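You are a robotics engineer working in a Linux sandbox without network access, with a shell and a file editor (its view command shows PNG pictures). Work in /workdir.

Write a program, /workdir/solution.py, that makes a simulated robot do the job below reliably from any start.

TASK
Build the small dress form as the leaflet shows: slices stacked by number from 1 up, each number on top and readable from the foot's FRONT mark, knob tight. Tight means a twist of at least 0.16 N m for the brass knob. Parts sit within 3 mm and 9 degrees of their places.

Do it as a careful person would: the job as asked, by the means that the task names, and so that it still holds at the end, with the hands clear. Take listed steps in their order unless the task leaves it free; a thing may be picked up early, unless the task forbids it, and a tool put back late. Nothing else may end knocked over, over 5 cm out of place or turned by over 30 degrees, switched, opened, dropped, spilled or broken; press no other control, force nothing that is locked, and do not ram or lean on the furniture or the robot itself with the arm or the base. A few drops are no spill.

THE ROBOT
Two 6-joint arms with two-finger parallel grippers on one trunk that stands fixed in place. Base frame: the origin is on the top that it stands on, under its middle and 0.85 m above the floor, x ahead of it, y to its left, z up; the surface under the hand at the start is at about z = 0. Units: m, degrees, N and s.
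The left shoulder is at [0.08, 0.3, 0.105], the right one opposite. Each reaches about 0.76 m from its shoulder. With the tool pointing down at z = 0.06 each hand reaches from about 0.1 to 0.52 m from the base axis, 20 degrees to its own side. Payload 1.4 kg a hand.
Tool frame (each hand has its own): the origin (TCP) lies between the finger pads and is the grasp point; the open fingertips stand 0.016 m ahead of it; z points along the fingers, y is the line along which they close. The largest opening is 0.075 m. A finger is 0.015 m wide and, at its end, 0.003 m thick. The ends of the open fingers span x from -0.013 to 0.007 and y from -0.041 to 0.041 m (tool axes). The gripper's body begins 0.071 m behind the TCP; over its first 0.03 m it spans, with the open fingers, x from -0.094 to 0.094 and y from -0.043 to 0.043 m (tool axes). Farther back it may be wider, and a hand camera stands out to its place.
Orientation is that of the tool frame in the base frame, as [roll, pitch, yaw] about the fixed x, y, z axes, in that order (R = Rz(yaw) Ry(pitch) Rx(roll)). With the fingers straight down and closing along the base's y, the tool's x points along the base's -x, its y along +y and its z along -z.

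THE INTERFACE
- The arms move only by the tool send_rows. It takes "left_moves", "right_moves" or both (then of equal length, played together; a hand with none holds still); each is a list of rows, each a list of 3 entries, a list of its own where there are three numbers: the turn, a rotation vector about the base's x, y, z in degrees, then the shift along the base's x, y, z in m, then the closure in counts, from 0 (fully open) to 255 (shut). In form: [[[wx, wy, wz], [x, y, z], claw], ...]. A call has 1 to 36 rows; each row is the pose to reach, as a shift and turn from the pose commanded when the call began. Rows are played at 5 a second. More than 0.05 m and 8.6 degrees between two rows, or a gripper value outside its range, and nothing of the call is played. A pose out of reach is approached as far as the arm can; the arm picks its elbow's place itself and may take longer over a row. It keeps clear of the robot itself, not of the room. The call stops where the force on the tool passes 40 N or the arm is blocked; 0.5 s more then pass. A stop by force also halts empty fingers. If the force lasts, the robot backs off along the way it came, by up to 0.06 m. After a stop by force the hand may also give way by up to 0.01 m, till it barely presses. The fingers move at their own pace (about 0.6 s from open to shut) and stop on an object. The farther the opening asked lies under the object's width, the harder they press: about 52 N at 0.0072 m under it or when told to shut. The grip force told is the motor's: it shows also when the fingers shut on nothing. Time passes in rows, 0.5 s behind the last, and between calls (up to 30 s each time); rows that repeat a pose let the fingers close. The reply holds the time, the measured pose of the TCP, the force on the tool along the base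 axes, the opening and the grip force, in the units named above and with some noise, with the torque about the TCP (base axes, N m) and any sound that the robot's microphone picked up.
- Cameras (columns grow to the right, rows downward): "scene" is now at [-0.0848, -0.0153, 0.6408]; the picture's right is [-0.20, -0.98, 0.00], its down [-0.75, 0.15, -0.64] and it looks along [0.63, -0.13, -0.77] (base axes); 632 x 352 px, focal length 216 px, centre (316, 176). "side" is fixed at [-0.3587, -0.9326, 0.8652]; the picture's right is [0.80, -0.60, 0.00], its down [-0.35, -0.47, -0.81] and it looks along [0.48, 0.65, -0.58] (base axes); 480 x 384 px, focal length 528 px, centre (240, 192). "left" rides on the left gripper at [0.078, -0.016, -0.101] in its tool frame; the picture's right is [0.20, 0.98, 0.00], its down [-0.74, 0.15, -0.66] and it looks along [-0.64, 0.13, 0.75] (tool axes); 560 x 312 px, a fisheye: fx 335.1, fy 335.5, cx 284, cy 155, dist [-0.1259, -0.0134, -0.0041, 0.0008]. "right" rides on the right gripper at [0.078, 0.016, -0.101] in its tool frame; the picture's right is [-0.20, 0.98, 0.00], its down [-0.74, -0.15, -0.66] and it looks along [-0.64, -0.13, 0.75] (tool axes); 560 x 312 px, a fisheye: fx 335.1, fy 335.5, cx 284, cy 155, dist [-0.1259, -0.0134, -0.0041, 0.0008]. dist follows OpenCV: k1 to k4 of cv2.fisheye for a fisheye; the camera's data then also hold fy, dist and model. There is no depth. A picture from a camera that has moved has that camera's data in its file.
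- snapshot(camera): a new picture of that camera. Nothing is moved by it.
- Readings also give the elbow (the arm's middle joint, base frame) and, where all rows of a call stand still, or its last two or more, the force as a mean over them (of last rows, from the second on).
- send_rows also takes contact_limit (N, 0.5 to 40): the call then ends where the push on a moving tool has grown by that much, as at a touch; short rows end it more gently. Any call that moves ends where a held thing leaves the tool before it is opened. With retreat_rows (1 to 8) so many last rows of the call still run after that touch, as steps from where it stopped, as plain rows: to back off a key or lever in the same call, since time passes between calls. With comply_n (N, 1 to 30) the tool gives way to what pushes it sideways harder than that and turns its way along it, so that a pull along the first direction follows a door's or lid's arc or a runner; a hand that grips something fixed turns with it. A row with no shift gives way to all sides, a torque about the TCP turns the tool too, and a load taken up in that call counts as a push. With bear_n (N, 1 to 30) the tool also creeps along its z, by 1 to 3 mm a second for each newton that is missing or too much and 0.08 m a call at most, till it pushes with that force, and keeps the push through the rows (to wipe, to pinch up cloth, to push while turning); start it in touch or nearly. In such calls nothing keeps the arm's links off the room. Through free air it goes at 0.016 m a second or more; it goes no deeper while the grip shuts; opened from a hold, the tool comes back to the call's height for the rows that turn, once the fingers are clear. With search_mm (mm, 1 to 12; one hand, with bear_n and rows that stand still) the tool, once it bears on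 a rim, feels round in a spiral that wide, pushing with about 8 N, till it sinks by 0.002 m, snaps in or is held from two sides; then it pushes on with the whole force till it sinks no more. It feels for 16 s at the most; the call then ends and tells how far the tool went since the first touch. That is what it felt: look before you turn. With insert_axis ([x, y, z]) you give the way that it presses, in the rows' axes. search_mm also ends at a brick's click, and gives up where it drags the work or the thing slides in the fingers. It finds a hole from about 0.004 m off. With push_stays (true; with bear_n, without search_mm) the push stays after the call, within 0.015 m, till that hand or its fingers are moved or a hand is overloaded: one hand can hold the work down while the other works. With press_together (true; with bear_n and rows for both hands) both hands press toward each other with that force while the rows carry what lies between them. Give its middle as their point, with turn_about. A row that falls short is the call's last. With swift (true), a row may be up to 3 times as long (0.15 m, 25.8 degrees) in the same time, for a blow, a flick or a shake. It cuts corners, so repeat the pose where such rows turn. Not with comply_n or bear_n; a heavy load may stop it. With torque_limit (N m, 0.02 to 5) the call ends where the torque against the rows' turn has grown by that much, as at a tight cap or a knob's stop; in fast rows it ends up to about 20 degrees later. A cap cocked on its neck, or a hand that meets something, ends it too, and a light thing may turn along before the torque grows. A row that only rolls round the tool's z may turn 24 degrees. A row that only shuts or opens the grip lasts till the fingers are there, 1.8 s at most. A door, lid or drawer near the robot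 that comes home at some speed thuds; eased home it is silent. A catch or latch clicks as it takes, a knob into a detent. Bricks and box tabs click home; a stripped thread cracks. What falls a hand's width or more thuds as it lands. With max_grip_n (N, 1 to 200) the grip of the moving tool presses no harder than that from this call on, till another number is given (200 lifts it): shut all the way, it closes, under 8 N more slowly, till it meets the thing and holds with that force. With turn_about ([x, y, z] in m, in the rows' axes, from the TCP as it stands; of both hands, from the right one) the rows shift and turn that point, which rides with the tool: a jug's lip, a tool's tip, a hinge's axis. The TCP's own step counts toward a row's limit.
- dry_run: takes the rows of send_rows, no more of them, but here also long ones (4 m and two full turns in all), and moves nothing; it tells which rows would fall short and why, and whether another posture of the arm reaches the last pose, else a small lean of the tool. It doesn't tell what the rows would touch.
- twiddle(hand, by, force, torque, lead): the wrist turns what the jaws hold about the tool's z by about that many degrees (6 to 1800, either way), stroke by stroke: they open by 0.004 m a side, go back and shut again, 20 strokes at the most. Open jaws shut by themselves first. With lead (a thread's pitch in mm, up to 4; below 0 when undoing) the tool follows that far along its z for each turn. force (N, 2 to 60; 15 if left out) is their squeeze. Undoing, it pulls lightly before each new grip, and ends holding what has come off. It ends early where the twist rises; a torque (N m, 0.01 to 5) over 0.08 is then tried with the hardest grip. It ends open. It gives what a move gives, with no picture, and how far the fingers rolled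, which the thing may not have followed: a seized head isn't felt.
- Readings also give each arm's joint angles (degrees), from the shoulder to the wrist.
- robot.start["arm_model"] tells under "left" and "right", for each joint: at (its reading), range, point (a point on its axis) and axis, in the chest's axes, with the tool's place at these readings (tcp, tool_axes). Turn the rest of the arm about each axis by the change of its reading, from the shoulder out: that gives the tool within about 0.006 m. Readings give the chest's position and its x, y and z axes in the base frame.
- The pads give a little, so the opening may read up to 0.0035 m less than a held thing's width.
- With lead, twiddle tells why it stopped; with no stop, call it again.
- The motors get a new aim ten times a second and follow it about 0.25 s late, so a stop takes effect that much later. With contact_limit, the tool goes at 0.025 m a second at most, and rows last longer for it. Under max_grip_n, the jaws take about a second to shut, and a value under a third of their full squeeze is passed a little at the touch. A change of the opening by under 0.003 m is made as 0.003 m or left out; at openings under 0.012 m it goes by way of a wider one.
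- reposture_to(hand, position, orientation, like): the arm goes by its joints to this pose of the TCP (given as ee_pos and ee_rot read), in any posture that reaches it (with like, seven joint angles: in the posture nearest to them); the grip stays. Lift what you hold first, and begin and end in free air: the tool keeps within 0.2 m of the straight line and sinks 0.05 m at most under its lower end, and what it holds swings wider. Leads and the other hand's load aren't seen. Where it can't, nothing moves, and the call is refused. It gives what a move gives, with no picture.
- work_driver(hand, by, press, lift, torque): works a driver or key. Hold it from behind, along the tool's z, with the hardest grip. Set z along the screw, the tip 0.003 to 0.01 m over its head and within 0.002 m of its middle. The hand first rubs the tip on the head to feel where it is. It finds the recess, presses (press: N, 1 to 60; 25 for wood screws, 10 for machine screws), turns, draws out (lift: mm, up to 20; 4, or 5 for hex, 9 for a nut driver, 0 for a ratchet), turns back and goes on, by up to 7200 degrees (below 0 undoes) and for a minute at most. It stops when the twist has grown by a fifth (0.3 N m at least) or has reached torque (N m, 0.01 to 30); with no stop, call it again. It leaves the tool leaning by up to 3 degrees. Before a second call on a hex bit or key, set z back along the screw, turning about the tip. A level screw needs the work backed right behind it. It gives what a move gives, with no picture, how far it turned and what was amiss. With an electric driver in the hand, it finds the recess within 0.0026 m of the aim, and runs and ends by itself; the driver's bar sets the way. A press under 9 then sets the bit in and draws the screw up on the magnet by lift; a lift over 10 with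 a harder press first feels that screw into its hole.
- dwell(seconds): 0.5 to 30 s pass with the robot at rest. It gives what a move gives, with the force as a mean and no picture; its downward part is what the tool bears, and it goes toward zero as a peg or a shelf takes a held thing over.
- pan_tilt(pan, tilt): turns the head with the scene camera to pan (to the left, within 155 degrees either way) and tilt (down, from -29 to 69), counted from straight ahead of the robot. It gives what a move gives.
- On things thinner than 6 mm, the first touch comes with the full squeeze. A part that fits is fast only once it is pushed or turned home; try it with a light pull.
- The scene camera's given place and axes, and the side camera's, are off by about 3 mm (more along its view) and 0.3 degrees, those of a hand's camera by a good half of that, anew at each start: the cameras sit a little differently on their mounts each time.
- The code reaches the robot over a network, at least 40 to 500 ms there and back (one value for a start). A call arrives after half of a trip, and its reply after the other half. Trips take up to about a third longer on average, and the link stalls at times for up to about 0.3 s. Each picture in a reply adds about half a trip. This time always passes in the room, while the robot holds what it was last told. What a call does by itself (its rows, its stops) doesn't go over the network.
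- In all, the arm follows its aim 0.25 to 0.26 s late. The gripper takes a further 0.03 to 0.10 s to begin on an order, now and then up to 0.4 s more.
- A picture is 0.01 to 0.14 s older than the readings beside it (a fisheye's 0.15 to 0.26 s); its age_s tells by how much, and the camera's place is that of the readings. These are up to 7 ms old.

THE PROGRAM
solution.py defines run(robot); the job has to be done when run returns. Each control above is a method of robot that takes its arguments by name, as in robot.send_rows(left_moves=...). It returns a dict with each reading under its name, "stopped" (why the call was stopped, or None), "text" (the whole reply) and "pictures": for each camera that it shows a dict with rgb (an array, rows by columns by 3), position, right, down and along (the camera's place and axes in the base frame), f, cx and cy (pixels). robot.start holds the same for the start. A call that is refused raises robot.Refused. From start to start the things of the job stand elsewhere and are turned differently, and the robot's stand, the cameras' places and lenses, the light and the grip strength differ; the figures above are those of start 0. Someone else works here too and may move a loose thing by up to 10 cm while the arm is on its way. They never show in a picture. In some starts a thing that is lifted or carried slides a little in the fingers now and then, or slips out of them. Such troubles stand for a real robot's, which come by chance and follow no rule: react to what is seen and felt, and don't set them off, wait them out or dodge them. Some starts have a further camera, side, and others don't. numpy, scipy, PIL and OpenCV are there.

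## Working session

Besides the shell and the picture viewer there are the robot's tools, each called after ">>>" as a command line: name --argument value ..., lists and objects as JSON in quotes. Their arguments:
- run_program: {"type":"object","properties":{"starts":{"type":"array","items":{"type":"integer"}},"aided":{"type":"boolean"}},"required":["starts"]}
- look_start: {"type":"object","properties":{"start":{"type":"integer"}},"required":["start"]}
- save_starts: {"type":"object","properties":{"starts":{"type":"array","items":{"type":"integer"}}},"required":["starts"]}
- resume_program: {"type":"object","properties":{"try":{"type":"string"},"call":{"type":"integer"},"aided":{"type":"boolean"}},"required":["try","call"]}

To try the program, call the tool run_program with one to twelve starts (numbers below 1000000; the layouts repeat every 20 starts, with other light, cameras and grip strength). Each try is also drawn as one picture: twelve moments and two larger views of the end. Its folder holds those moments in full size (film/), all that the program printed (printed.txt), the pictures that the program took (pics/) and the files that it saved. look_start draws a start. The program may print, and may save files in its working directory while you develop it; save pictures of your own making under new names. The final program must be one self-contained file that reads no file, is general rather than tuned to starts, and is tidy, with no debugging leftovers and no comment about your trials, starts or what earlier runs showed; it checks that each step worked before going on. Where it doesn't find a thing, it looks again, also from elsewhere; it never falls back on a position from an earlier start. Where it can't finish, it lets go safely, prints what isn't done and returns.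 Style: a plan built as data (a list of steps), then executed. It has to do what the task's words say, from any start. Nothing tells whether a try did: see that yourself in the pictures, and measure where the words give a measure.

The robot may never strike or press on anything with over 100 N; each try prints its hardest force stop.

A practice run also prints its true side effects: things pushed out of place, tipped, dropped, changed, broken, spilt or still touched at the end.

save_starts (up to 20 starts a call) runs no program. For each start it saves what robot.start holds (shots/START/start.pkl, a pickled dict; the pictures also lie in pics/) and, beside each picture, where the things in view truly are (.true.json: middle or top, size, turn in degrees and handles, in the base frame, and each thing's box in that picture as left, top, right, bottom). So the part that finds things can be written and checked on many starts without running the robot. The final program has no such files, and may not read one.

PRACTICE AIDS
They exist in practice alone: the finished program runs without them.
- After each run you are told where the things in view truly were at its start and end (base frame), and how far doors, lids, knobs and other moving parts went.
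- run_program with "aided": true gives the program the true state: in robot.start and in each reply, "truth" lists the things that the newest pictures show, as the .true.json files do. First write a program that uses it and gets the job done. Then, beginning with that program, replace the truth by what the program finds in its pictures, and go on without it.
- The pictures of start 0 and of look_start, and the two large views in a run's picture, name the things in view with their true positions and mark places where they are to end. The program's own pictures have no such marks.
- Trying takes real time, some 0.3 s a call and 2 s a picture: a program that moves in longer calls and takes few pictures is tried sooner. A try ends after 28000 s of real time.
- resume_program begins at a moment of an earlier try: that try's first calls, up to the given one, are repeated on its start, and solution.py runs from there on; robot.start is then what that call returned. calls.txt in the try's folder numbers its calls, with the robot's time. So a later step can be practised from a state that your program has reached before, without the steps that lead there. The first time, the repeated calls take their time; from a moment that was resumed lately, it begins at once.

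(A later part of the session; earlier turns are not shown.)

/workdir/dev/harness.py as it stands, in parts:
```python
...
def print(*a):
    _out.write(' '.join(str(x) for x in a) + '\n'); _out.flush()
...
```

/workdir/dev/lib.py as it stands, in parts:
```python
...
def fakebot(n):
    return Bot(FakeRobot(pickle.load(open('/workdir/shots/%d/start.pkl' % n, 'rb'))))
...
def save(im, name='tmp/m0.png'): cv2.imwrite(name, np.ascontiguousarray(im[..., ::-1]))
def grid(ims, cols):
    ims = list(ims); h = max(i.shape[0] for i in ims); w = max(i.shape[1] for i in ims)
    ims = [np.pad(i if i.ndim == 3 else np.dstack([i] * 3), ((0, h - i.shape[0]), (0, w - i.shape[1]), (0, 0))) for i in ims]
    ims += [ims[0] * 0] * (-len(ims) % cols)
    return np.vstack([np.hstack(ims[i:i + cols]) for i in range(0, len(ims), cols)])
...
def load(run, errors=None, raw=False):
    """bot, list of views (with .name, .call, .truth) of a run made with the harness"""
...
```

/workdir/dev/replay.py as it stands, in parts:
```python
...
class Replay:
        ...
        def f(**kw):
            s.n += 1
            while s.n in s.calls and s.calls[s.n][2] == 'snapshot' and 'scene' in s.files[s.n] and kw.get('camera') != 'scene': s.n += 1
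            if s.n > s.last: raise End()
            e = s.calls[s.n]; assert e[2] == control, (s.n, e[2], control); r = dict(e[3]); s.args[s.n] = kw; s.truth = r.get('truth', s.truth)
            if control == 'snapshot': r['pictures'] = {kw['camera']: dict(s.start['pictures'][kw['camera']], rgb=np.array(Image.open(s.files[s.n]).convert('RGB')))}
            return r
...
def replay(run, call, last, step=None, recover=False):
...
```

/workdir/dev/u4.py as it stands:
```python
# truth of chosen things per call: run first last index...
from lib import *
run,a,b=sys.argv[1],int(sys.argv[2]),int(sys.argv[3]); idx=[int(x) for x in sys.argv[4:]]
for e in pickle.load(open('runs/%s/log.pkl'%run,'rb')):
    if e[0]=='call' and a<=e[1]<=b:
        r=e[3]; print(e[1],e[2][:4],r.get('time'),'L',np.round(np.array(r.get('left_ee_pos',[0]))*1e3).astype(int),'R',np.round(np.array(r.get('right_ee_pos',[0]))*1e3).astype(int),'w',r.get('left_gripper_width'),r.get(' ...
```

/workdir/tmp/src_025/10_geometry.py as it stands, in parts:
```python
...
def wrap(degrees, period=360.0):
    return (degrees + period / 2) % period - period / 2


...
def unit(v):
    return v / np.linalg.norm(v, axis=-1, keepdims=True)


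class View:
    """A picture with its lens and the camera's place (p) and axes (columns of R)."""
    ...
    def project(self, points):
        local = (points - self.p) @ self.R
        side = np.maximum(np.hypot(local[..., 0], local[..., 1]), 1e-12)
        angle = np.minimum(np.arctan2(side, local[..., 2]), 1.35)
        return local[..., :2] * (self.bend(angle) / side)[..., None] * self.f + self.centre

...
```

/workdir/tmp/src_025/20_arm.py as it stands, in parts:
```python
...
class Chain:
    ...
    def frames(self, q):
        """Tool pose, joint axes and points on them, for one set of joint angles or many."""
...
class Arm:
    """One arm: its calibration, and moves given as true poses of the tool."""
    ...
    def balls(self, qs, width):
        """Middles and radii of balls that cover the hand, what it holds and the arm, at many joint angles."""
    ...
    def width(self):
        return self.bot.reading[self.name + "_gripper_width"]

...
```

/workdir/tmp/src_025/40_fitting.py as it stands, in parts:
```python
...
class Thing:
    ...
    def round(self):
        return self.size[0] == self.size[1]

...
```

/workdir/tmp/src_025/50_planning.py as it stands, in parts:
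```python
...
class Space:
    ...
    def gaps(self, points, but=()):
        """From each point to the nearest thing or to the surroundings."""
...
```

```bash
cd /workdir; cat > dev/u5.py <<'E'
# jumps of things that no hand holds
from lib import *
NAMES = ['foot', 'spine', 'column', 'hem'] + ['slice %d' % i for i in range(1, 13)]
for run in sys.argv[1:]:
    L=pickle.load(open('%s/log.pkl'%run,'rb')); last=None; out=[]
    for e in L:
        if e[0]=='call' and 'truth' in e[3] and len(e[3]['truth'])==16 and 'left_ee_pos' in e[3]:
            r=e[3]; P=np.array([t['centre'] for t in r['truth']])*1e3; Y=np.array([t['yaw'] for t in r['truth']]); H=np.array([r['left_ee_pos'],r['right_ee_pos']])*1e3; G=[r['left_grasp_force'],r['right_grasp_force']]
            if last is not None:
                for i in np.flatnonzero(np.linalg.norm(P-last[0],axis=1)>12):
                    d0=np.linalg.norm(last[2]-last[0][i],axis=1); d1=np.linalg.norm(H-P[i],axis=1)
                    if not any(g>10 and d<(60 if i!=1 else 90) for g,d in zip(last[3],d0)): out.append('  #%d t%.0f %s %s by %s turn %.0f; hands before %s after %s grip %s'%(e[1],r['time'],NAMES[i],last[0][i],P[i]-last[0][i],wrap(Y[i]-last[1][i]),d0.round(),d1.round(),np.round(last[3])))
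            last=P,Y,H,G
    print(run,len(out)); print('\n'.join(out[:3]))
E
python dev/u5.py runs/025_start* runs/024_start* runs/018_start* 2>&1 | grep -v "^$" | cut -c1-200
```

```text
runs/025_start120 0
runs/025_start121 173
  #933 t2904 foot [270. -27.  18.] by [-75. -31.  10.] turn 89; hands before [338. 315.] after [129. 293.] grip [51.  0.]
  #933 t2904 spine [268. -24. 142.] by [-66. -64.   6.] turn 89; hands before [337. 280.] after [146. 226.] grip [51.  0.]
  #933 t2904 column [270. -26.  51.] by [-73. -40.   9.] turn 89; hands before [333. 301.] after [122. 271.] grip [51.  0.]
runs/025_start122 198
  #29 t52 slice 2 [ 222. -414.   14.] by [184. 796.   0.] turn 163; hands before [735. 456.] after [221. 732.] grip [0. 0.]
  #29 t52 slice 3 [406. 382.  14.] by [-184. -195.    0.] turn -163; hands before [221. 397.] after [200. 539.] grip [0. 0.]
  #29 t52 slice 4 [222. 187.  14.] by [   0. -504.    0.] turn 0; hands before [200. 202.] after [641. 139.] grip [0. 0.]
runs/025_start125 0
runs/025_start126 260
  #25 t49 slice 2 [ 222. -414.   14.] by [178. 806.   0.] turn 57; hands before [733. 323.] after [221. 717.] grip [0. 0.]
  #25 t49 slice 3 [400. 392.  14.] by [-178. -205.    0.] turn -57; hands before [221. 577.] after [197. 496.] grip [0. 0.]
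  #25 t49 slice 4 [222. 187.  14.] by [   0. -504.    0.] turn 0; hands before [197. 414.] after [638. 123.] grip [0. 0.]
runs/025_start127 1
  #221 t472 column [ 438. -448.   20.] by [58. 29. -5.] turn 18; hands before [784. 125.] after [773. 127.] grip [0. 0.]
runs/025_start131 0
runs/025_start134 0
runs/025_start135 1
  #752 t2336 slice 9 [ 222. -225.   14.] by [ -6. -46.   0.] turn 2; hands before [550.  85.] after [595.  76.] grip [0. 0.]
runs/025_start136 0
runs/025_start137 17
  #11 t21 slice 11 [ 305. -234.   14.] by [30. -5.  0.] turn -2; hands before [557. 189.] after [564.  85.] grip [0. 0.]
  #875 t2422 column [291. -15.  51.] by [186.  30. -36.] turn -33; hands before [231. 309.] after [340. 406.] grip [52.  0.]
  #875 t2422 hem [290. -18.  70.] by [105.  28. -65.] turn 0; hands before [233. 299.] after [270. 372.] grip [52.  0.]
runs/025_start138 0
runs/024_start102 0
runs/024_start103 177
  #27 t51 slice 2 [ 222. -414.   14.] by [166. 794.   0.] turn 0; hands before [734. 442.] after [209. 444.] grip [0. 0.]
  #27 t51 slice 3 [388. 380.  14.] by [-166. -193.    0.] turn 0; hands before [209. 398.] after [199. 267.] grip [0. 0.]
  #27 t51 slice 4 [222. 187.  14.] by [   0. -504.    0.] turn 0; hands before [199. 192.] after [640. 302.] grip [0. 0.]
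runs/024_start104 110
  #303 t710 slice 2 [ 222. -415.   14.] by [157. 790.   0.] turn -1; hands before [736. 464.] after [203. 422.] grip [ 0. 38.]
  #303 t710 slice 3 [379. 375.  14.] by [-171. -189.    0.] turn 0; hands before [203. 422.] after [206. 186.] grip [ 0. 38.]
  #303 t710 slice 4 [208. 186.  14.] by [  14. -504.    0.] turn 1; hands before [206. 186.] after [642. 370.] grip [ 0. 38.]
runs/024_start107 0
runs/024_start109 0
runs/024_start116 0
runs/024_start118 244
  #25 t45 slice 2 [ 222. -414.   14.] by [166. 794.   0.] turn 0; hands before [734. 424.] after [209. 662.] grip [0. 0.]
  #25 t45 slice 3 [388. 380.  14.] by [-166. -193.    0.] turn 0; hands before [209. 441.] after [199. 464.] grip [0. 0.]
  #25 t45 slice 4 [222. 187.  14.] by [   0. -504.    0.] turn 0; hands before [199. 232.] after [639. 126.] grip [0. 0.]
runs/024_start13 220
  #25 t50 slice 2 [ 222. -414.   14.] by [166. 794.   0.] turn 0; hands before [733. 426.] after [208. 670.] grip [0. 0.]
  #25 t50 slice 3 [388. 380.  14.] by [-166. -193.    0.] turn 0; hands before [207. 416.] after [197. 475.] grip [0. 0.]
  #25 t50 slice 4 [222. 187.  14.] by [   0. -504.    0.] turn 0; hands before [197. 198.] after [638. 100.] grip [0. 0.]
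runs/018_start103 89
  #27 t52 slice 2 [ 222. -414.   14.] by [166. 794.   0.] turn 0; hands before [733. 442.] after [209. 444.] grip [0. 0.]
  #27 t52 slice 3 [388. 380.  14.] by [-166. -193.    0.] turn 0; hands before [209. 398.] after [199. 267.] grip [0. 0.]
  #27 t52 slice 4 [222. 187.  14.] by [   0. -504.    0.] turn 0; hands before [199. 192.] after [639. 303.] grip [0. 0.]
runs/018_start118 143
  #25 t46 slice 2 [ 222. -414.   14.] by [166. 794.   0.] turn 0; hands before [733. 425.] after [209. 663.] grip [0. 0.]
  #25 t46 slice 3 [388. 380.  14.] by [-166. -193.    0.] turn 0; hands before [209. 439.] after [199. 464.] grip [0. 0.]
  #25 t46 slice 4 [222. 187.  14.] by [   0. -504.    0.] turn 0; hands before [199. 231.] after [639. 126.] grip [0. 0.]
runs/018_start13 220
  #25 t51 slice 2 [ 222. -414.   14.] by [166. 794.   0.] turn 0; hands before [733. 426.] after [208. 670.] grip [0. 0.]
  #25 t51 slice 3 [388. 380.  14.] by [-166. -193.    0.] turn 0; hands before [208. 415.] after [198. 475.] grip [0. 0.]
  #25 t51 slice 4 [222. 187.  14.] by [   0. -504.    0.] turn 0; hands before [197. 197.] after [639. 100.] grip [0. 0.]
```

```bash
cd /workdir; cat > dev/u5.py <<'E'
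# jumps of things that no hand holds
from lib import *
for run in sys.argv[1:]:
    if not os.path.exists(run+'/log.pkl'): continue
    L=pickle.load(open('%s/log.pkl'%run,'rb')); last=None; out=[]; seen=set()
    for e in L:
        if e[0]=='call' and e[3].get('truth') and 'left_ee_pos' in e[3]:
            r=e[3]; P=np.array([t['centre'] for t in r['truth']])*1e3; T=r['truth']; H=np.array([r['left_ee_pos'],r['right_ee_pos']])*1e3; G=[r['left_grasp_force'],r['right_grasp_force']]
            if last is not None:
                D=np.linalg.norm(P[:,None]-last[0],axis=2)
                for j in np.flatnonzero(D.min(0)>10):
                    c=[i for i in np.flatnonzero(D.min(1)>10) if T[i]['name']==last[1][j]['name'] and D[i,j]<115]
                    d0=np.linalg.norm(last[2]-last[0][j],axis=1)
                    if c and not any(g>10 and d<70 for g,d in zip(last[3],d0)) and e[1] not in seen:
                        i=min(c,key=lambda i:D[i,j]); seen.add(e[1]); out.append('  #%d t%.0f %s %s by %s turn %.0f; hands %s -> %s grip %s'%(e[1],r['time'],T[i]['name'][-6:],last[0][j],P[i]-last[0][j],wrap(T[i]['yaw']-last[1][j]['yaw']),d0.round(),np.linalg.norm(H-last[0][j],axis=1).round(),np.round(last[3])))
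            last=P,T,H,G
    if out: print(run,len(out)); print('\n'.join(out[:3]))
E
python dev/u5.py runs/025_start* runs/024_start* runs/01[3-9]_start* runs/020* 2>&1 | cut -c1-200
```

```text
runs/025_start121 15
  #933 t2904 m foot [270. -27.  18.] by [-75. -31.  10.] turn 89; hands [338. 315.] -> [166. 315.] grip [51.  0.]
  #939 t2924 m foot [195. -58.  28.] by [ -1.   4. -10.] turn 0; hands [127. 293.] -> [396. 293.] grip [0. 0.]
  #977 t3033  spine [195. -54. 142.] by [-7. 18.  3.] turn 0; hands [366. 111.] -> [366.  85.] grip [0. 0.]
runs/025_start127 1
  #221 t472 column [ 438. -448.   20.] by [58. 29. -5.] turn 18; hands [784. 125.] -> [784. 105.] grip [0. 0.]
runs/025_start135 1
  #752 t2336  slice [ 222. -225.   14.] by [ -6. -46.   0.] turn 2; hands [550.  85.] -> [550.  63.] grip [0. 0.]
runs/025_start137 7
  #11 t21  slice [ 305. -234.   14.] by [30. -5.  0.] turn -2; hands [557. 189.] -> [557.  87.] grip [0. 0.]
  #874 t2418  spine [358. 117.  26.] by [ 0.  0. 32.] turn -1; hands [ 80. 449.] -> [ 93. 449.] grip [52.  0.]
  #875 t2422  slice [289. -26.  81.] by [ 15. -24. -34.] turn -18; hands [241. 288.] -> [174. 288.] grip [52.  0.]
runs/024_start103 1
  #639 t1766  slice [305. 389.  14.] by [ 88. -26.   0.] turn -4; hands [ 78. 710.] -> [ 60. 710.] grip [0. 0.]
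runs/024_start118 2
  #361 t934  slice [ 222. -415.   14.] by [57. 23.  0.] turn 1; hands [736. 316.] -> [735.  87.] grip [0. 0.]
  #363 t935  slice [ 279. -392.   14.] by [27. 11.  0.] turn 1; hands [711. 101.] -> [711. 101.] grip [0. 0.]
runs/015_start13 1
  #207 t542  slice [149.  26.   6.] by [-3. 45.  0.] turn 2; hands [350.  23.] -> [351.  23.] grip [0. 0.]
runs/016_start13 1
  #207 t522  spine [272. -18. 144.] by [  2. -10.  -2.] turn 0; hands [323.  38.] -> [323.  59.] grip [0. 0.]
runs/018_start103 1
  #173 t450  plate [ 305. -347.   13.] by [60.  3.  0.] turn 0; hands [665.  88.] -> [665.  66.] grip [0. 0.]
```

```bash
cd /workdir; cat > dev/r4.py <<'E'
from replay import *
import re
run,call=sys.argv[1],int(sys.argv[2])
st=max(n for n in [int(f[-8:-4]) for f in glob.glob('runs/%s/state*.pkl'%run)] if n<call)
b,B,go=replay(run,st,call+1)
_f=Arm.follow
def follow(s,aims,*a,**k):
    if b.robot.n==call-1:
        qs=np.array(aims); c,r=s.balls(qs,s.width()); sp=B.things['spine']; g=B.gaps(c)-r; tr=b.robot.truth; top=np.r_[2*np.array(tr[1]['centre'][:2])-tr[0]['centre'][:2],.275]
        for i,q in enumerate(qs):
            p,R,ax,pt=s.true.frames(q); d=np.linalg.norm(c[i]-top,axis=1)-r
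            F=np.array([ax[4],ax[3],np.cross(ax[4],ax[3])])
            if d.min()<.09: print(i,q.round(),'tcp',np.round(p*1e3),'gap %.0f'%(g[i].min()*1e3),g[i].argmin(),'top %.0f'%(d.min()*1e3),d.argmin(),'J4',np.round(pt[3]*1e3),'J5',np.round(pt[4]*1e3),'top-J5 in ax5,ax4,x',np.round(F@(top-pt[4])*1e3))
        print(np.round(pt*1e3),ax.round(2))
    return _f(s,aims,*a,**k)
Arm.follow=follow; go()
E
Q=1 SRC=tmp/src_025 python dev/r4.py 025_start125 446 | cut -c1-200;  Q=1 SRC=tmp/src_025 python dev/r4.py 025_start121 933 | cut -c1-200; python dev/u4.py 025_start125 444 448 0 1 | cut -c1-200
```

```text
11 [ 41.   6. 103.  66.  92. -47.] tcp [307. 150. 106.] gap 45 29 top 86 31 J4 [299. 102. 345.] J5 [330.  76. 272.] top-J5 in ax5,ax4,x [  34. -122.    4.]
12 [ 45.   5. 103.  66.  92. -43.] tcp [292. 135. 108.] gap 47 28 top 67 31 J4 [284.  88. 347.] J5 [313.  60. 274.] top-J5 in ax5,ax4,x [ 43. -96.   2.]
13 [ 49.   5. 103.  67.  92. -39.] tcp [277. 122. 110.] gap 46 31 top 50 31 J4 [268.  75. 349.] J5 [295.  45. 276.] top-J5 in ax5,ax4,x [ 50. -69.  -0.]
14 [ 53.   5. 103.  67.  92. -35.] tcp [261. 109. 111.] gap 34 31 top 38 31 J4 [251.  63. 351.] J5 [276.  31. 277.] top-J5 in ax5,ax4,x [ 55. -42.  -3.]
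15 [ 57.   4. 103.  67.  92. -31.] tcp [244.  98. 113.] gap 26 31 top 32 31 J4 [233.  52. 352.] J5 [257.  19. 279.] top-J5 in ax5,ax4,x [ 58. -15.  -5.]
16 [ 61.   4. 103.  68.  92. -28.] tcp [227.  88. 114.] gap 25 31 top 32 31 J4 [216.  43. 354.] J5 [237.   8. 280.] top-J5 in ax5,ax4,x [59. 12. -7.]
17 [ 65.   5. 102.  67.  92. -24.] tcp [210.  74. 111.] gap 24 8 top 34 31 J4 [200.  29. 351.] J5 [219.  -7. 277.] top-J5 in ax5,ax4,x [53. 38. -4.]
18 [ 69.   7. 101.  66.  91. -22.] tcp [193.  56. 103.] gap 24 8 top 40 31 J4 [186.  12. 344.] J5 [202. -25. 270.] top-J5 in ax5,ax4,x [40. 65.  3.]
19 [ 73.  10. 100.  65.  90. -19.] tcp [174.  40.  96.] gap 33 30 top 54 31 J4 [169.  -4. 336.] J5 [182. -41. 262.] top-J5 in ax5,ax4,x [25. 91. 11.]
20 [ 76.  11.  99.  65.  89. -16.] tcp [153.  29.  92.] gap 29 28 top 74 31 J4 [149. -14. 332.] J5 [160. -53. 259.] top-J5 in ax5,ax4,x [ 13. 117.  14.]
[[ 79. 299.  62.]
 [ 83. 279. 103.]
 [ 90. 229. 362.]
 [149. -14. 332.]
 [160. -53. 259.]
 [151. -14. 223.]] [[ 0.02  0.   -1.  ]
 [ 0.97  0.23  0.02]
 [ 0.97  0.23  0.02]
 [ 0.97  0.23  0.02]
 [ 0.23 -0.97  0.  ]
 [ 0.    0.    1.  ]]
7 [ 41.   3. 109.  73.  83. -56.] tcp [253. 165.  92.] gap 45 31 top 80 31 J4 [280. 109. 329.] J5 [303.  91. 251.] top-J5 in ax5,ax4,x [  41. -108.   32.]
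8 [ 45.   2. 111.  74.  82. -54.] tcp [233. 160.  93.] gap 34 31 top 70 31 J4 [263.  99. 328.] J5 [283.  80. 249.] top-J5 in ax5,ax4,x [ 54. -83.  37.]
9 [ 49.   1. 112.  76.  82. -52.] tcp [212. 157.  94.] gap 28 31 top 64 31 J4 [245.  90. 327.] J5 [263.  72. 247.] top-J5 in ax5,ax4,x [ 65. -58.  42.]
10 [ 53.  -0. 113.  77.  81. -49.] tcp [192. 156.  95.] gap 28 31 top 63 31 J4 [228.  83. 326.] J5 [242.  65. 245.] top-J5 in ax5,ax4,x [ 74. -33.  47.]
11 [ 56.  -2. 115.  78.  81. -48.] tcp [172. 159.  94.] gap 33 31 top 68 31 J4 [210.  77. 322.] J5 [222.  61. 240.] top-J5 in ax5,ax4,x [81. -8. 57.]
12 [ 60.  -2. 117.  79.  80. -46.] tcp [155. 163.  93.] gap 40 31 top 76 37 J4 [193.  71. 317.] J5 [202.  57. 235.] top-J5 in ax5,ax4,x [84. 18. 67.]
13 [ 63.  -1. 117.  79.  81. -42.] tcp [148. 157.  92.] gap 41 31 top 76 37 J4 [182.  61. 315.] J5 [191.  47. 233.] top-J5 in ax5,ax4,x [79. 38. 67.]
14 [ 66.   0. 115.  77.  82. -38.] tcp [147. 142.  91.] gap 38 31 top 72 31 J4 [176.  50. 316.] J5 [185.  33. 235.] top-J5 in ax5,ax4,x [69. 53. 59.]
15 [ 67.   3. 111.  75.  83. -32.] tcp [153. 117.  91.] gap 32 31 top 60 31 J4 [174.  35. 321.] J5 [185.  13. 241.] top-J5 in ax5,ax4,x [55. 63. 45.]
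16 [ 70.   5. 107.  72.  84. -26.] tcp [155.  89.  91.] gap 33 31 top 54 31 J4 [168.  19. 325.] J5 [180.  -8. 246.] top-J5 in ax5,ax4,x [38. 77. 32.]
17 [ 72.   8. 103.  69.  86. -20.] tcp [155.  61.  91.] gap 34 8 top 54 31 J4 [161.   3. 329.] J5 [173. -30. 252.] top-J5 in ax5,ax4,x [19. 91. 23.]
18 [ 74.  11. 100.  67.  87. -13.] tcp [153.  31.  91.] gap 34 7 top 60 31 J4 [153. -13. 332.] J5 [166. -50. 258.] top-J5 in ax5,ax4,x [ -1. 105.  15.]
[[ 71. 294.  60.]
 [ 76. 275. 101.]
 [ 84. 228. 361.]
 [153. -13. 332.]
 [166. -50. 258.]
 [155. -12. 222.]] [[ 0.02  0.   -1.  ]
 [ 0.96  0.27  0.02]
 [ 0.96  0.27  0.02]
 [ 0.96  0.27  0.02]
 [ 0.27 -0.96  0.  ]
 [ 0.    0.    1.  ]]
444 send 1184.7 L [388 384  32] R [ 272 -302  173] w 0.0526 0.0739 [([274, -38, 18], -91.0, 0), ([275, -38, 142], -1.0, 0)] 
445 send 1186.8 L [388 384  78] R [ 272 -302  174] w 0.0526 0.0739 [([274, -38, 18], -91.0, 0), ([275, -38, 142], -1.0, 0)] 
446 send 1192.1 L [138  10  97] R [ 272 -302  174] w 0.0526 0.0739 [([274, -38, 18], -91.0, 0), ([274, -39, 142], -1.0, 0)] 
447 send 1198.0 L [139   8  52] R [ 272 -302  174] w 0.0526 0.0739 [([274, -38, 18], -91.0, 0), ([274, -39, 142], -1.0, 0)] 
448 send 1202.4 L [138   9  51] R [ 272 -302  174] w 0.0526 0.0739 [([274, -38, 18], -91.0, 0), ([274, -39, 142], -1.0, 0)] 
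```

```bash
cd /workdir; cat > dev/v1.py <<'E'
from lib import *
b=fakebot(0) if os.path.exists('shots/0/start.pkl') else None
def over(v,arm,q,scale,box):
    im=cv2.resize(v.rgb,None,fx=scale,fy=scale,interpolation=cv2.INTER_CUBIC); im=(255*(im/255.)**.6).astype(np.uint8)
    c,r=arm.balls(q[None],.075); p,R,ax,pt=arm.true.frames(q)
    for ci,ri in zip(c[0],r):
        u=v.project(ci[None])[0]; rad=ri/np.linalg.norm(ci-v.p)*v.f[0]/max((unit(ci-v.p)@v.R[:,2]),.3)
        cv2.circle(im,tuple(((u+.5)*scale).astype(int).tolist()),int(rad*scale),(0,255,0),1)
    for k in range(-4,9,2):
        u=v.project((pt[4]+k*.01*ax[4])[None])[0]; cv2.circle(im,tuple(((u+.5)*scale).astype(int).tolist()),3,(255,0,0) if k else (255,255,0),-1)
    u=(v.project(pt[4][None])[0]*scale).astype(int); return cv2.getRectSubPix(im,box,(float(u[0]),float(u[1])))
st=b.reading; v=View(st['pictures']['side'])
save(grid([over(v,a,a.aim,5,(640,800)) for a in (b.right,b.left)],2))
E
python dev/v1.py
```

```text
(no output)
```

View /workdir/tmp/m0.png

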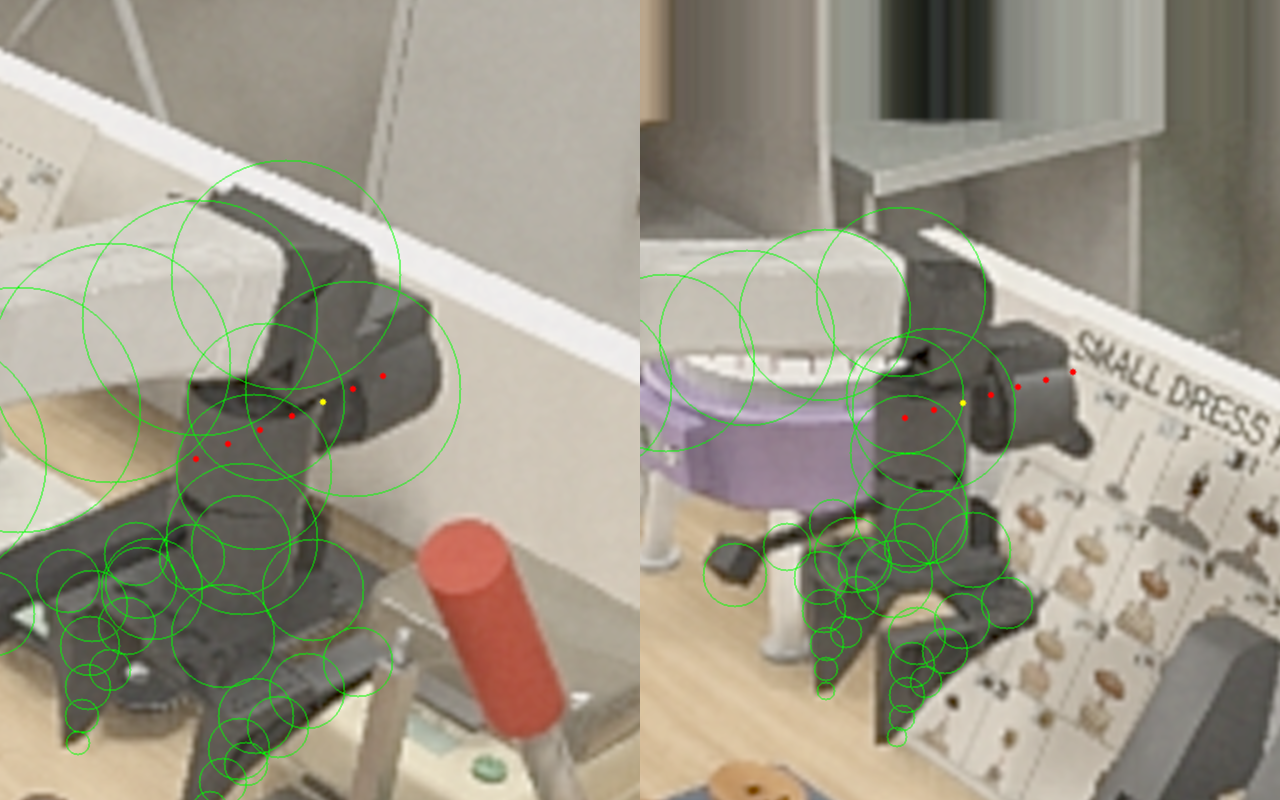

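```bash
cd /workdir; wc -l src/*.py dev/e21.py dev/harness.py; cat dev/build.sh; cat src/10_geometry.py src/20_arm.py
```

```text
  114 src/10_geometry.py
  321 src/20_arm.py
  107 src/30_calibration.py
  217 src/40_fitting.py
  128 src/45_finding.py
  128 src/50_planning.py
  212 src/60_handling.py
  403 src/70_building.py
   69 dev/e21.py
   73 dev/harness.py
 1772 total
#!/bin/sh
# build.sh [run call]
cd /workdir
{ cat src/*.py dev/harness.py; if [ -n "$1" ]; then echo "RESUME = ('$1', $2)"; else echo "RESUME = None"; fi; cat dev/${3:-e17}.py; } > solution.py
python -m pyflakes solution.py 2>/dev/null; python -c "import ast;ast.parse(open('solution.py').read())"
import copy

import cv2
import numpy as np
from scipy import sparse
from scipy.sparse.csgraph import connected_components
from scipy.spatial.transform import Rotation

UP = np.array([0.0, 0.0, 1.0])


# ---------------------------------------------------------------- geometry

def skew(v):
    """Cross-product matrices of one or many vectors."""
    k = np.zeros(np.shape(v)[:-1] + (3, 3))
    k[..., 0, 1], k[..., 0, 2], k[..., 1, 2] = -v[..., 2], v[..., 1], -v[..., 0]
    return k - np.swapaxes(k, -1, -2)


def turn(vector):
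    """Rotation matrices of one or many rotation vectors in radians."""
    return Rotation.from_rotvec(vector).as_matrix()


def rotvec(matrix):
    return Rotation.from_matrix(matrix).as_rotvec()


def yawed(degrees):
    return turn(np.radians(degrees)[..., None] * UP)


def yaw_of(matrix):
    return np.degrees(np.arctan2(matrix[..., 1, 0], matrix[..., 0, 0]))


def wrap(degrees, period=360.0):
    return (degrees + period / 2) % period - period / 2


def tool(heading, lean):
    """Tool axes for fingers that lean from straight down toward a heading and close level."""
    return yawed(heading) @ turn(np.radians(lean)[..., None] * [0, -1, 0]) @ np.diag([-1.0, 1.0, -1.0])


def ahead(heading):
    return yawed(heading)[..., 0]


def combinations(*values):
    """One flat array for each list of values, together running through all their combinations."""
    return [a.ravel().astype(float) for a in np.meshgrid(*values, indexing="ij")]


def unit(v):
    return v / np.linalg.norm(v, axis=-1, keepdims=True)


class View:
    """A picture with its lens and the camera's place (p) and axes (columns of R)."""

    def __init__(self, picture):
        self.rgb = picture["rgb"]
        self.p = np.array(picture["position"], float)
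        axes = np.array([picture["right"], picture["down"], picture["along"]]).T
        self.R = Rotation.from_matrix(axes).as_matrix()
        self.f = np.array([picture["f"], picture.get("fy", picture["f"])])
        self.centre = np.array([picture["cx"], picture["cy"]])
        self.dist = np.array(picture["dist"]) if picture.get("model") == "fisheye" else None
        self.free = np.ones(self.rgb.shape[:2], np.uint8)

    def sample(self, pixels):
        """Colours at a two-dimensional array of pixel places."""
        return cv2.remap(self.rgb, pixels.astype(np.float32), None, cv2.INTER_LINEAR).astype(np.float32)

    def hide(self, corners):
        """Mask what lies behind a convex body."""
        outline = cv2.convexHull(self.project(np.linspace(corners[:, None], corners[None], 5).reshape(-1, 3)).astype(np.int32))
        cv2.fillConvexPoly(self.free, outline, 0)
        cv2.polylines(self.free, [outline], True, 0, 9)

    def sees(self, points):
        """Which points lie in the picture and are not masked."""
        column, row = np.moveaxis(np.round(self.project(points)).astype(int), -1, 0)
        height, width = self.free.shape
        inside = (column > 3) & (column < width - 4) & (row > 3) & (row < height - 4)
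        return inside & (self.free[row * inside, column * inside] > 0)

    def quality(self, points):
        """From 0 to 1, how steeply and closely points are seen."""
        way = self.p - points
        return self.sees(points) * unit(way)[..., 2] ** 3 * np.minimum(1, 0.2 / np.linalg.norm(way, axis=-1))

    def bend(self, angle):
        if self.dist is None:
            return np.tan(np.minimum(angle, 1.5))
        return angle * np.polyval(np.r_[self.dist[::-1], 1.0], angle * angle)

    def project(self, points):
        local = (points - self.p) @ self.R
        side = np.maximum(np.hypot(local[..., 0], local[..., 1]), 1e-12)
        angle = np.minimum(np.arctan2(side, local[..., 2]), 1.35)
        return local[..., :2] * (self.bend(angle) / side)[..., None] * self.f + self.centre

    def rays(self, pixels):
        """Unit rays through pixels, in the camera's own axes."""
        flat = (pixels - self.centre) / self.f
        radius = np.maximum(np.hypot(flat[..., 0], flat[..., 1]), 1e-12)
        angles = np.linspace(0, 1.35, 2000)
        angle = np.interp(radius, self.bend(angles), angles)
        return np.concatenate([flat * (np.sin(angle) / radius)[..., None], np.cos(angle)[..., None]], -1)


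# ---------------------------------------------------------------- the arms

JOINTS = [0, 1, 3, 4, 5, 6]
FRICTION = np.array([0.48, 1.05, 1.05, 1.15, 1.0, 0.85])      # degrees that a joint trails its aim
PLAY = np.array([0.17, 0.057, 0.017, 0.02, 0.11, 0.074])      # degrees that a link trails its motor
SAG = np.array([0.0, 0.05, 0.08, 0.15, 0.45, 0.0])            # degrees per N m of weight
DROOP = np.array([0.0, 0.16, 0.27, 0.0, 0.0, 0.0])            # degrees that a motor rests off its aim
STIFFNESS = np.radians([80.0, 80.0, 80.0, 10.0, 10.0, 10.0])  # N m per degree
ROCKING = np.array([1, -1, 1, -1, 1, 1]) * FRICTION
OPEN = 0.075
LINK = 0.048

# What calibration finds: joint offsets (degrees), the camera's shift (mm) and turn (degrees) on its
# mount, and the arm's shift (mm) and tilt (degrees) on the trunk; usual values and their spread.
ERROR_MEAN = np.r_[np.zeros(15), 0.1, -1.1]
ERROR_SPREAD = np.array([0.4] + [2.0] * 5 + [1.5] * 3 + [0.2] * 3 + [20.0] * 3 + [0.2] * 2)

# Balls (x, y, z, radius) that cover the hand, in tool axes; a finger's y counts from its pad.
FINGER = np.array([[0, 2, 10, 6], [-3, 4, -3, 8], [-6, 6, -18, 11], [-20, 6, -22, 10], [-8, 10, -38, 14],
                   [-32, 10, -40, 14], [-10, 14, -58, 17], [-42, 14, -58, 17], [-75, 14, -60, 16]]) * 1e-3
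PALM = np.array([[-15, -22, -82, 23], [-15, 22, -82, 23], [-72, -22, -84, 23], [-72, 22, -84, 23],
                 [-44, 0, -110, 34], [-44, 0, -145, 34], [-44, 0, -180, 34],
                 [15, 8, -120, 14], [50, 13, -117, 14], [88, 18, -112, 18]]) * 1e-3

# Corners of what the hand hides from its own camera.
FINGER_HULL = np.array([[6, 0, 16], [6, 3, 16], [-7, 0, 16], [-7, 3, 16], [7, 0, -60], [7, 29, -52], [7, 29, -62],
                        [-55, 0, -43], [-60, 24, -48], [-80, 0, -60], [-90, 24, -60]]) * 1e-3
PALM_HULL = np.array([[x, y, z] for x in (8, -90) for y in (-50, 50) for z in (-66, -95)]) * 1e-3


class Trouble(Exception):
    """A step did not work."""


class Chain:
    """Kinematics of six joints, given by their axes at the angles zero."""

    def __init__(self, zero, points, axes, tcp, tool_axes):
        self.zero, self.points, self.axes, self.tcp, self.tool_axes = zero, points, axes, tcp, tool_axes

    def corrected(self, errors):
        tilt = turn(np.radians([errors[15], errors[16], 0]))
        shift = self.points[0] - tilt @ self.points[0] + errors[12:15] * 1e-3
        return Chain(self.zero - errors[:6], self.points @ tilt.T + shift, self.axes @ tilt.T,
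                     tilt @ self.tcp + shift, tilt @ self.tool_axes)

    def frames(self, q):
        """Tool pose, joint axes and points on them, for one set of joint angles or many."""
        angles, k = np.radians(q - self.zero)[..., None, None], skew(self.axes)
        steps = np.eye(3) + np.sin(angles) * k + (1 - np.cos(angles)) * (k @ k)
        R, t, axes, points = np.eye(3), np.zeros(np.shape(q)[:-1] + (3,)), [], []
        for i, (axis, point) in enumerate(zip(self.axes, self.points)):
            points.append(R @ point + t)
            R = R @ steps[..., i, :, :]
            axes.append(R @ axis)
            t = points[-1] - R @ point
        return R @ self.tcp + t, R @ self.tool_axes, np.stack(axes, -2), np.stack(points, -2)

    def forward(self, q):
        return self.frames(q)[:2]

    def azimuth(self, p):
        return np.degrees(np.arctan2(p[..., 1] - self.points[0, 1], p[..., 0] - self.points[0, 0]))

    def solve(self, p, R, q=None):
        """Joint angles of one or many tool poses; not a number where there are none."""
        if q is None:
            q = np.zeros(p.shape[:-1] + (6,)) + [0, 5, 90, 55, 90, 0]
            q[..., 0] = self.azimuth(p - 0.17 * R[..., 2]) * np.sign(self.axes[0, 2])
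            q[..., 5] = yaw_of(R @ self.forward(q)[1].swapaxes(-1, -2)) * np.sign(self.axes[5, 2])
        for _ in range(16):
            at, turned, axes, points = self.frames(q)
            error = np.concatenate([p - at, 0.2 * rotvec(R @ turned.swapaxes(-1, -2))], -1)
            solved = np.abs(error).max(-1, keepdims=True) < 2e-6
            if solved.all():
                break
            rates = np.concatenate([np.cross(axes, at[..., None, :] - points), 0.2 * axes], -1)
            step = np.linalg.solve(rates @ rates.swapaxes(-1, -2) + 1e-6 * np.eye(6), rates @ error[..., None])[..., 0]
            q = q + np.degrees(step / np.maximum(1, np.abs(step).max(-1, keepdims=True) / 0.45))
        return np.where(solved, q, np.nan)


class Arm:
    """One arm: its calibration, and moves given as true poses of the tool."""

    trim = np.zeros(6)      # degrees added to the joints' aims, by which they fell short nearby

    def __init__(self, bot, name):
        self.bot, self.name = bot, name
        model, chest = bot.reading["arm_model"][name], np.array(bot.reading["chest position"])
        self.model = Chain(np.array(model["at"])[JOINTS], np.array(model["point"])[JOINTS] + chest,
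                           unit(np.array(model["axis"])[JOINTS]), np.array(model["tcp"]) + chest,
                           Rotation.from_matrix(np.array(model["tool_axes"]).T).as_matrix())
        self.limits = np.array(model["range"])[JOINTS]
        self.range = self.limits[:, 0] + [5, 5, 5, 5, 25, 5], self.limits[:, 1] - [5, 5, 5, 5, 25, 5]
        self.side = np.sign(self.model.points[0, 1])
        p, R = self.read_pose()
        camera = View(bot.reading["pictures"][name])
        self.mount = R.T @ (camera.p - p), R.T @ camera.R
        self.claw, self.load = 0, 0.0
        self.held = self.origin = self.way_out = None
        self.rest()
        self.anchor = self.aim, p
        self.correct(ERROR_MEAN)
        self.eye = self.placed(camera, self.aim, OPEN)

    def rest(self):
        """Take the place where the arm stands as the one commanded."""
        self.command = self.motors()
        self.aim = self.joints()

    def correct(self, errors):
        self.errors, self.true = errors, self.model.corrected(errors)

    def room(self, q):
        """Degrees left to the nearest joint limit."""
        return np.nan_to_num(np.minimum(q - self.limits[:, 0], self.limits[:, 1] - q), nan=-90).min(-1)

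    def balls(self, qs, width):
        """Middles and radii of balls that cover the hand, what it holds and the arm, at many joint angles."""
        p, R, axes, points = self.true.frames(qs)
        finger = FINGER + [0, width / 2, 0, 0]
        hand = np.vstack([finger, finger * [1, -1, 1, 1], PALM * [1, -self.side, 1, 1]])
        if self.held is not None:
            hand = np.vstack([hand, self.held.balls()])
        links = np.concatenate([[points[:, 4] - 0.02 * axes[:, 4]], np.linspace(points[:, 2], points[:, 3], 6),
                                [0.8 * points[:, 2] + 0.2 * points[:, 1]]]).swapaxes(0, 1)
        return (np.concatenate([p[:, None] + hand[:, :3] @ R.swapaxes(1, 2), links], 1),
                np.r_[hand[:, 3], np.full(links.shape[1], LINK)])

    def weight(self, q):
        """Torque of the arm's own weight about each joint."""
        p, R, axes, points = self.model.frames(q)
        masses = [(1, 1.3, (points[1] + points[2]) / 2), (2, 0.9, (points[2] + points[3]) / 2),
                  (3, 0.45, points[4]), (5, 0.9, p - R @ [0.044, 0, 0.1])]
        return sum((np.arange(6) <= joint) * (axes * np.cross(centre - points, -9.81 * mass * UP)).sum(1)
                   for joint, mass, centre in masses)

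    def effort(self, q, force, at=(0, 0, 0)):
        """Degrees to add to the joints' aims so that a point of the tool exerts a force."""
        p, R, axes, points = self.true.frames(q)
        return np.cross(axes, p + R @ at - points) @ force / STIFFNESS

    def read_pose(self):
        reading = self.bot.reading
        return (np.array(reading[self.name + "_ee_pos"]),
                Rotation.from_euler("xyz", reading[self.name + "_ee_rot"], degrees=True).as_matrix())

    def motors(self):
        rough = np.array(self.bot.reading[self.name + "_joint angles"])[JOINTS]
        fine = self.model.solve(*self.read_pose(), rough)
        return fine if np.abs(fine - rough).max() < 0.6 else rough

    def joints(self):
        """Joint angles behind the gears."""
        q = self.motors()
        return q + SAG * self.weight(q) - PLAY * np.clip((self.command - q) / FRICTION, -1, 1)

    def pose(self):
        return self.true.forward(self.joints())

    def hold(self, thing):
        """Take a thing, placed in the base frame, as riding with the tool from now on."""
        p, R = self.pose()
        self.held = thing.moved(-R.T @ p, R.T)
        return self.held

    def holding(self, p, R):
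        """The tool's pose that gives the held thing a pose."""
        axes = R @ self.held.R.T
        return p - axes @ self.held.p, axes

    def carried(self):
        """The held thing, placed in the base frame."""
        return self.held.moved(*self.pose())

    def width(self):
        return self.bot.reading[self.name + "_gripper_width"]

    def camera(self, q, errors):
        p, R = self.model.corrected(errors).forward(q)
        return p + R @ (self.mount[0] + errors[6:9] * 1e-3), R @ turn(np.radians(errors[9:12])) @ self.mount[1]

    def rows(self, a, b):
        """Motor angles from a to b in steps that one row can make."""
        (p0, R0), (p1, R1) = self.model.forward(a), self.model.forward(b)
        if np.linalg.norm(p1 - p0) < 0.048 and np.degrees(np.linalg.norm(rotvec(R1 @ R0.T))) < 8.4:
            return [b]
        return self.rows(a, (a + b) / 2) + self.rows((a + b) / 2, b)

    def send(self, commands, **options):
        """Play motor angles as rows; False if the robot stopped short."""
        commands = np.clip(commands, self.limits[:, 0] + 0.3, self.limits[:, 1] - 0.3)
        rows = [q for a, b in zip([self.command, *commands], commands) for q in self.rows(a, b)]
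        for batch in np.array_split(rows, (len(rows) + 35) // 36):
            p0, R0 = self.model.forward(self.command)
            moves = [[np.degrees(rotvec(R @ R0.T)).tolist(), (p - p0).tolist(), self.claw]
                     for p, R in map(self.model.forward, batch)]
            reply = self.bot.call("send_rows", **{self.name + "_moves": moves}, **options)
            self.command = batch[-1]
            if reply["stopped"] or any("out of reach" in key for key in reply):
                for arm in self.bot.arms:
                    arm.rest()
                return False
        return True

    def play(self, aims, extras, **options):
        """Run through joint aims, each with an extra in degrees, bearing the load in the hand."""
        commands = [q - DROOP - SAG * self.weight(q) + self.effort(q, self.load * UP) + self.trim + extra
                    for q, extra in zip(aims, extras)]
        if not self.send(commands, **options):
            raise Trouble("the %s arm was stopped" % self.name)
        self.aim = aims[-1]

    def line(self, p, R, step, start=None):
        """Joint aims along a straight line of the tool, step metres a row."""
        q = self.aim if start is None else start
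        p0, R0 = self.true.forward(q)
        spin = rotvec(R @ R0.T)
        count = int(max(np.linalg.norm(p - p0) / step, np.linalg.norm(spin) * 0.22 / step)) + 1
        aims = []
        for share in np.arange(1, count + 1) / count:
            q = self.true.solve(p0 + (p - p0) * share, turn(spin * share) @ R0, q)
            if self.room(q) < 0:
                raise Trouble("the %s hand cannot reach" % self.name)
            aims.append(q)
        return aims

    def follow(self, aims, settle=False, **options):
        """Run through aims, leading each joint by its friction; settle rocks the friction out at the end."""
        lead, extras, last = np.zeros(6), [], self.aim
        for q in aims:
            lead = np.clip(lead + (q - last) * 6, -FRICTION, FRICTION)
            extras.append(lead)
            last = q
        settling = rocking([*np.linspace(1.3, 0.55, 18), 0]) if settle else []
        extras += [0.85 * lead, 0.7 * lead] + settling
        self.play(list(aims) + [last] * (len(extras) - len(aims)), extras, **options)
        for _ in range(2):
            if settle and 0.0014 < self.gap() < 0.008:
                note("   trim", (self.pose()[0] - self.true.forward(last)[0]) * 1e3)
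                self.trim = self.trim + 0.8 * (last - self.joints())
                self.play([last] * len(settling), settling)

    def gap(self):
        """How far the tool is from where it should be."""
        return np.linalg.norm(self.pose()[0] - self.true.forward(self.aim)[0])

    def move(self, p, R, step=0.03, settle=False):
        self.follow(self.line(p, R, step), settle)

    def bear(self, aims, force=(0, 0, 0), at=(0, 0, 0), linger=3):
        """Run through aims, rocking the joints, while a point of the tool exerts a force."""
        aims = list(aims) + [aims[-1]] * (linger + 1)
        extras = rocking([1.0] * (len(aims) - 1) + [0])
        self.play(aims, [self.effort(q, force, at) + extra for q, extra in zip(aims, extras)])

    def wring(self, torque):
        """Exert a torque about the vertical without a force; gives how much of it the work resists."""
        q = self.joints()
        p, _, axes, points = self.true.frames(q)
        extra = axes @ UP * torque / STIFFNESS
        self.play([q] * 14, [min(i / 4, 1) * extra + rock for i, rock in enumerate(rocking([1.0] * 13 + [0]))])
        rates = np.c_[np.cross(axes, p - points), axes]
        return np.linalg.solve(rates, STIFFNESS * (q + extra - self.joints()))[5]

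    def lower(self, pose, levels, lag):
        """Lower the hand through levels until it lags so far behind; gives the level that it got to."""
        for level in levels:
            p, R = pose(level)
            self.bear(self.line(p, R, max(np.linalg.norm(p - self.pose()[0]) / 8, 0.001)))
            behind = (self.pose()[0] - p)[2]
            note("   lower %.1f behind %.1f" % (level * 1e3, behind * 1e3), (self.pose()[0] - p)[:2] * 1e3)
            if behind > lag:
                break
        return level + behind

    def grip(self, width, rows=3, **options):
        """Open or shut the fingers where the hand is."""
        self.claw = int(round(255 * (1 - min(width, OPEN) / OPEN)))
        self.send([self.command] * rows, **options)
        return self.width()

    def look(self):
        view = View(self.bot.call("snapshot", camera=self.name)["pictures"][self.name])
        return self.placed(view, self.joints(), self.width())

    def placed(self, view, q, width):
        """A view of this hand's camera with its calibrated place and the fingers masked."""
        view.joints, (view.p, view.R) = q, self.camera(q, self.errors)
        p, R = self.true.forward(q)
        finger = FINGER_HULL + [0, width / 2, 0]
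        for corners in (finger, finger * [1, -1, 1], PALM_HULL):
            view.hide(p + corners @ R.T)
        return view

    def mask(self, view):
        """Mask the nearer finger in a view of another camera."""
        p, R = self.pose()
        view.hide(p + (FINGER_HULL + [0, self.width() / 2, 0]) * [1, np.sign((view.p - p) @ R[:, 1]), 1] @ R.T)


def rocking(sizes):
    """Extras that rock every joint to and fro by so many times its friction."""
    return [(-1) ** (i // 2) * size * ROCKING for i, size in enumerate(sizes)]


class Bot:
    """The robot with its latest readings."""

    def __init__(self, robot):
        self.robot, self.reading = robot, robot.start
        self.arms = self.left, self.right = Arm(self, "left"), Arm(self, "right")

    def call(self, control, **arguments):
        reply = getattr(self.robot, control)(**arguments)
        if "left_ee_pos" in reply:
            self.reading = reply
        return reply
```

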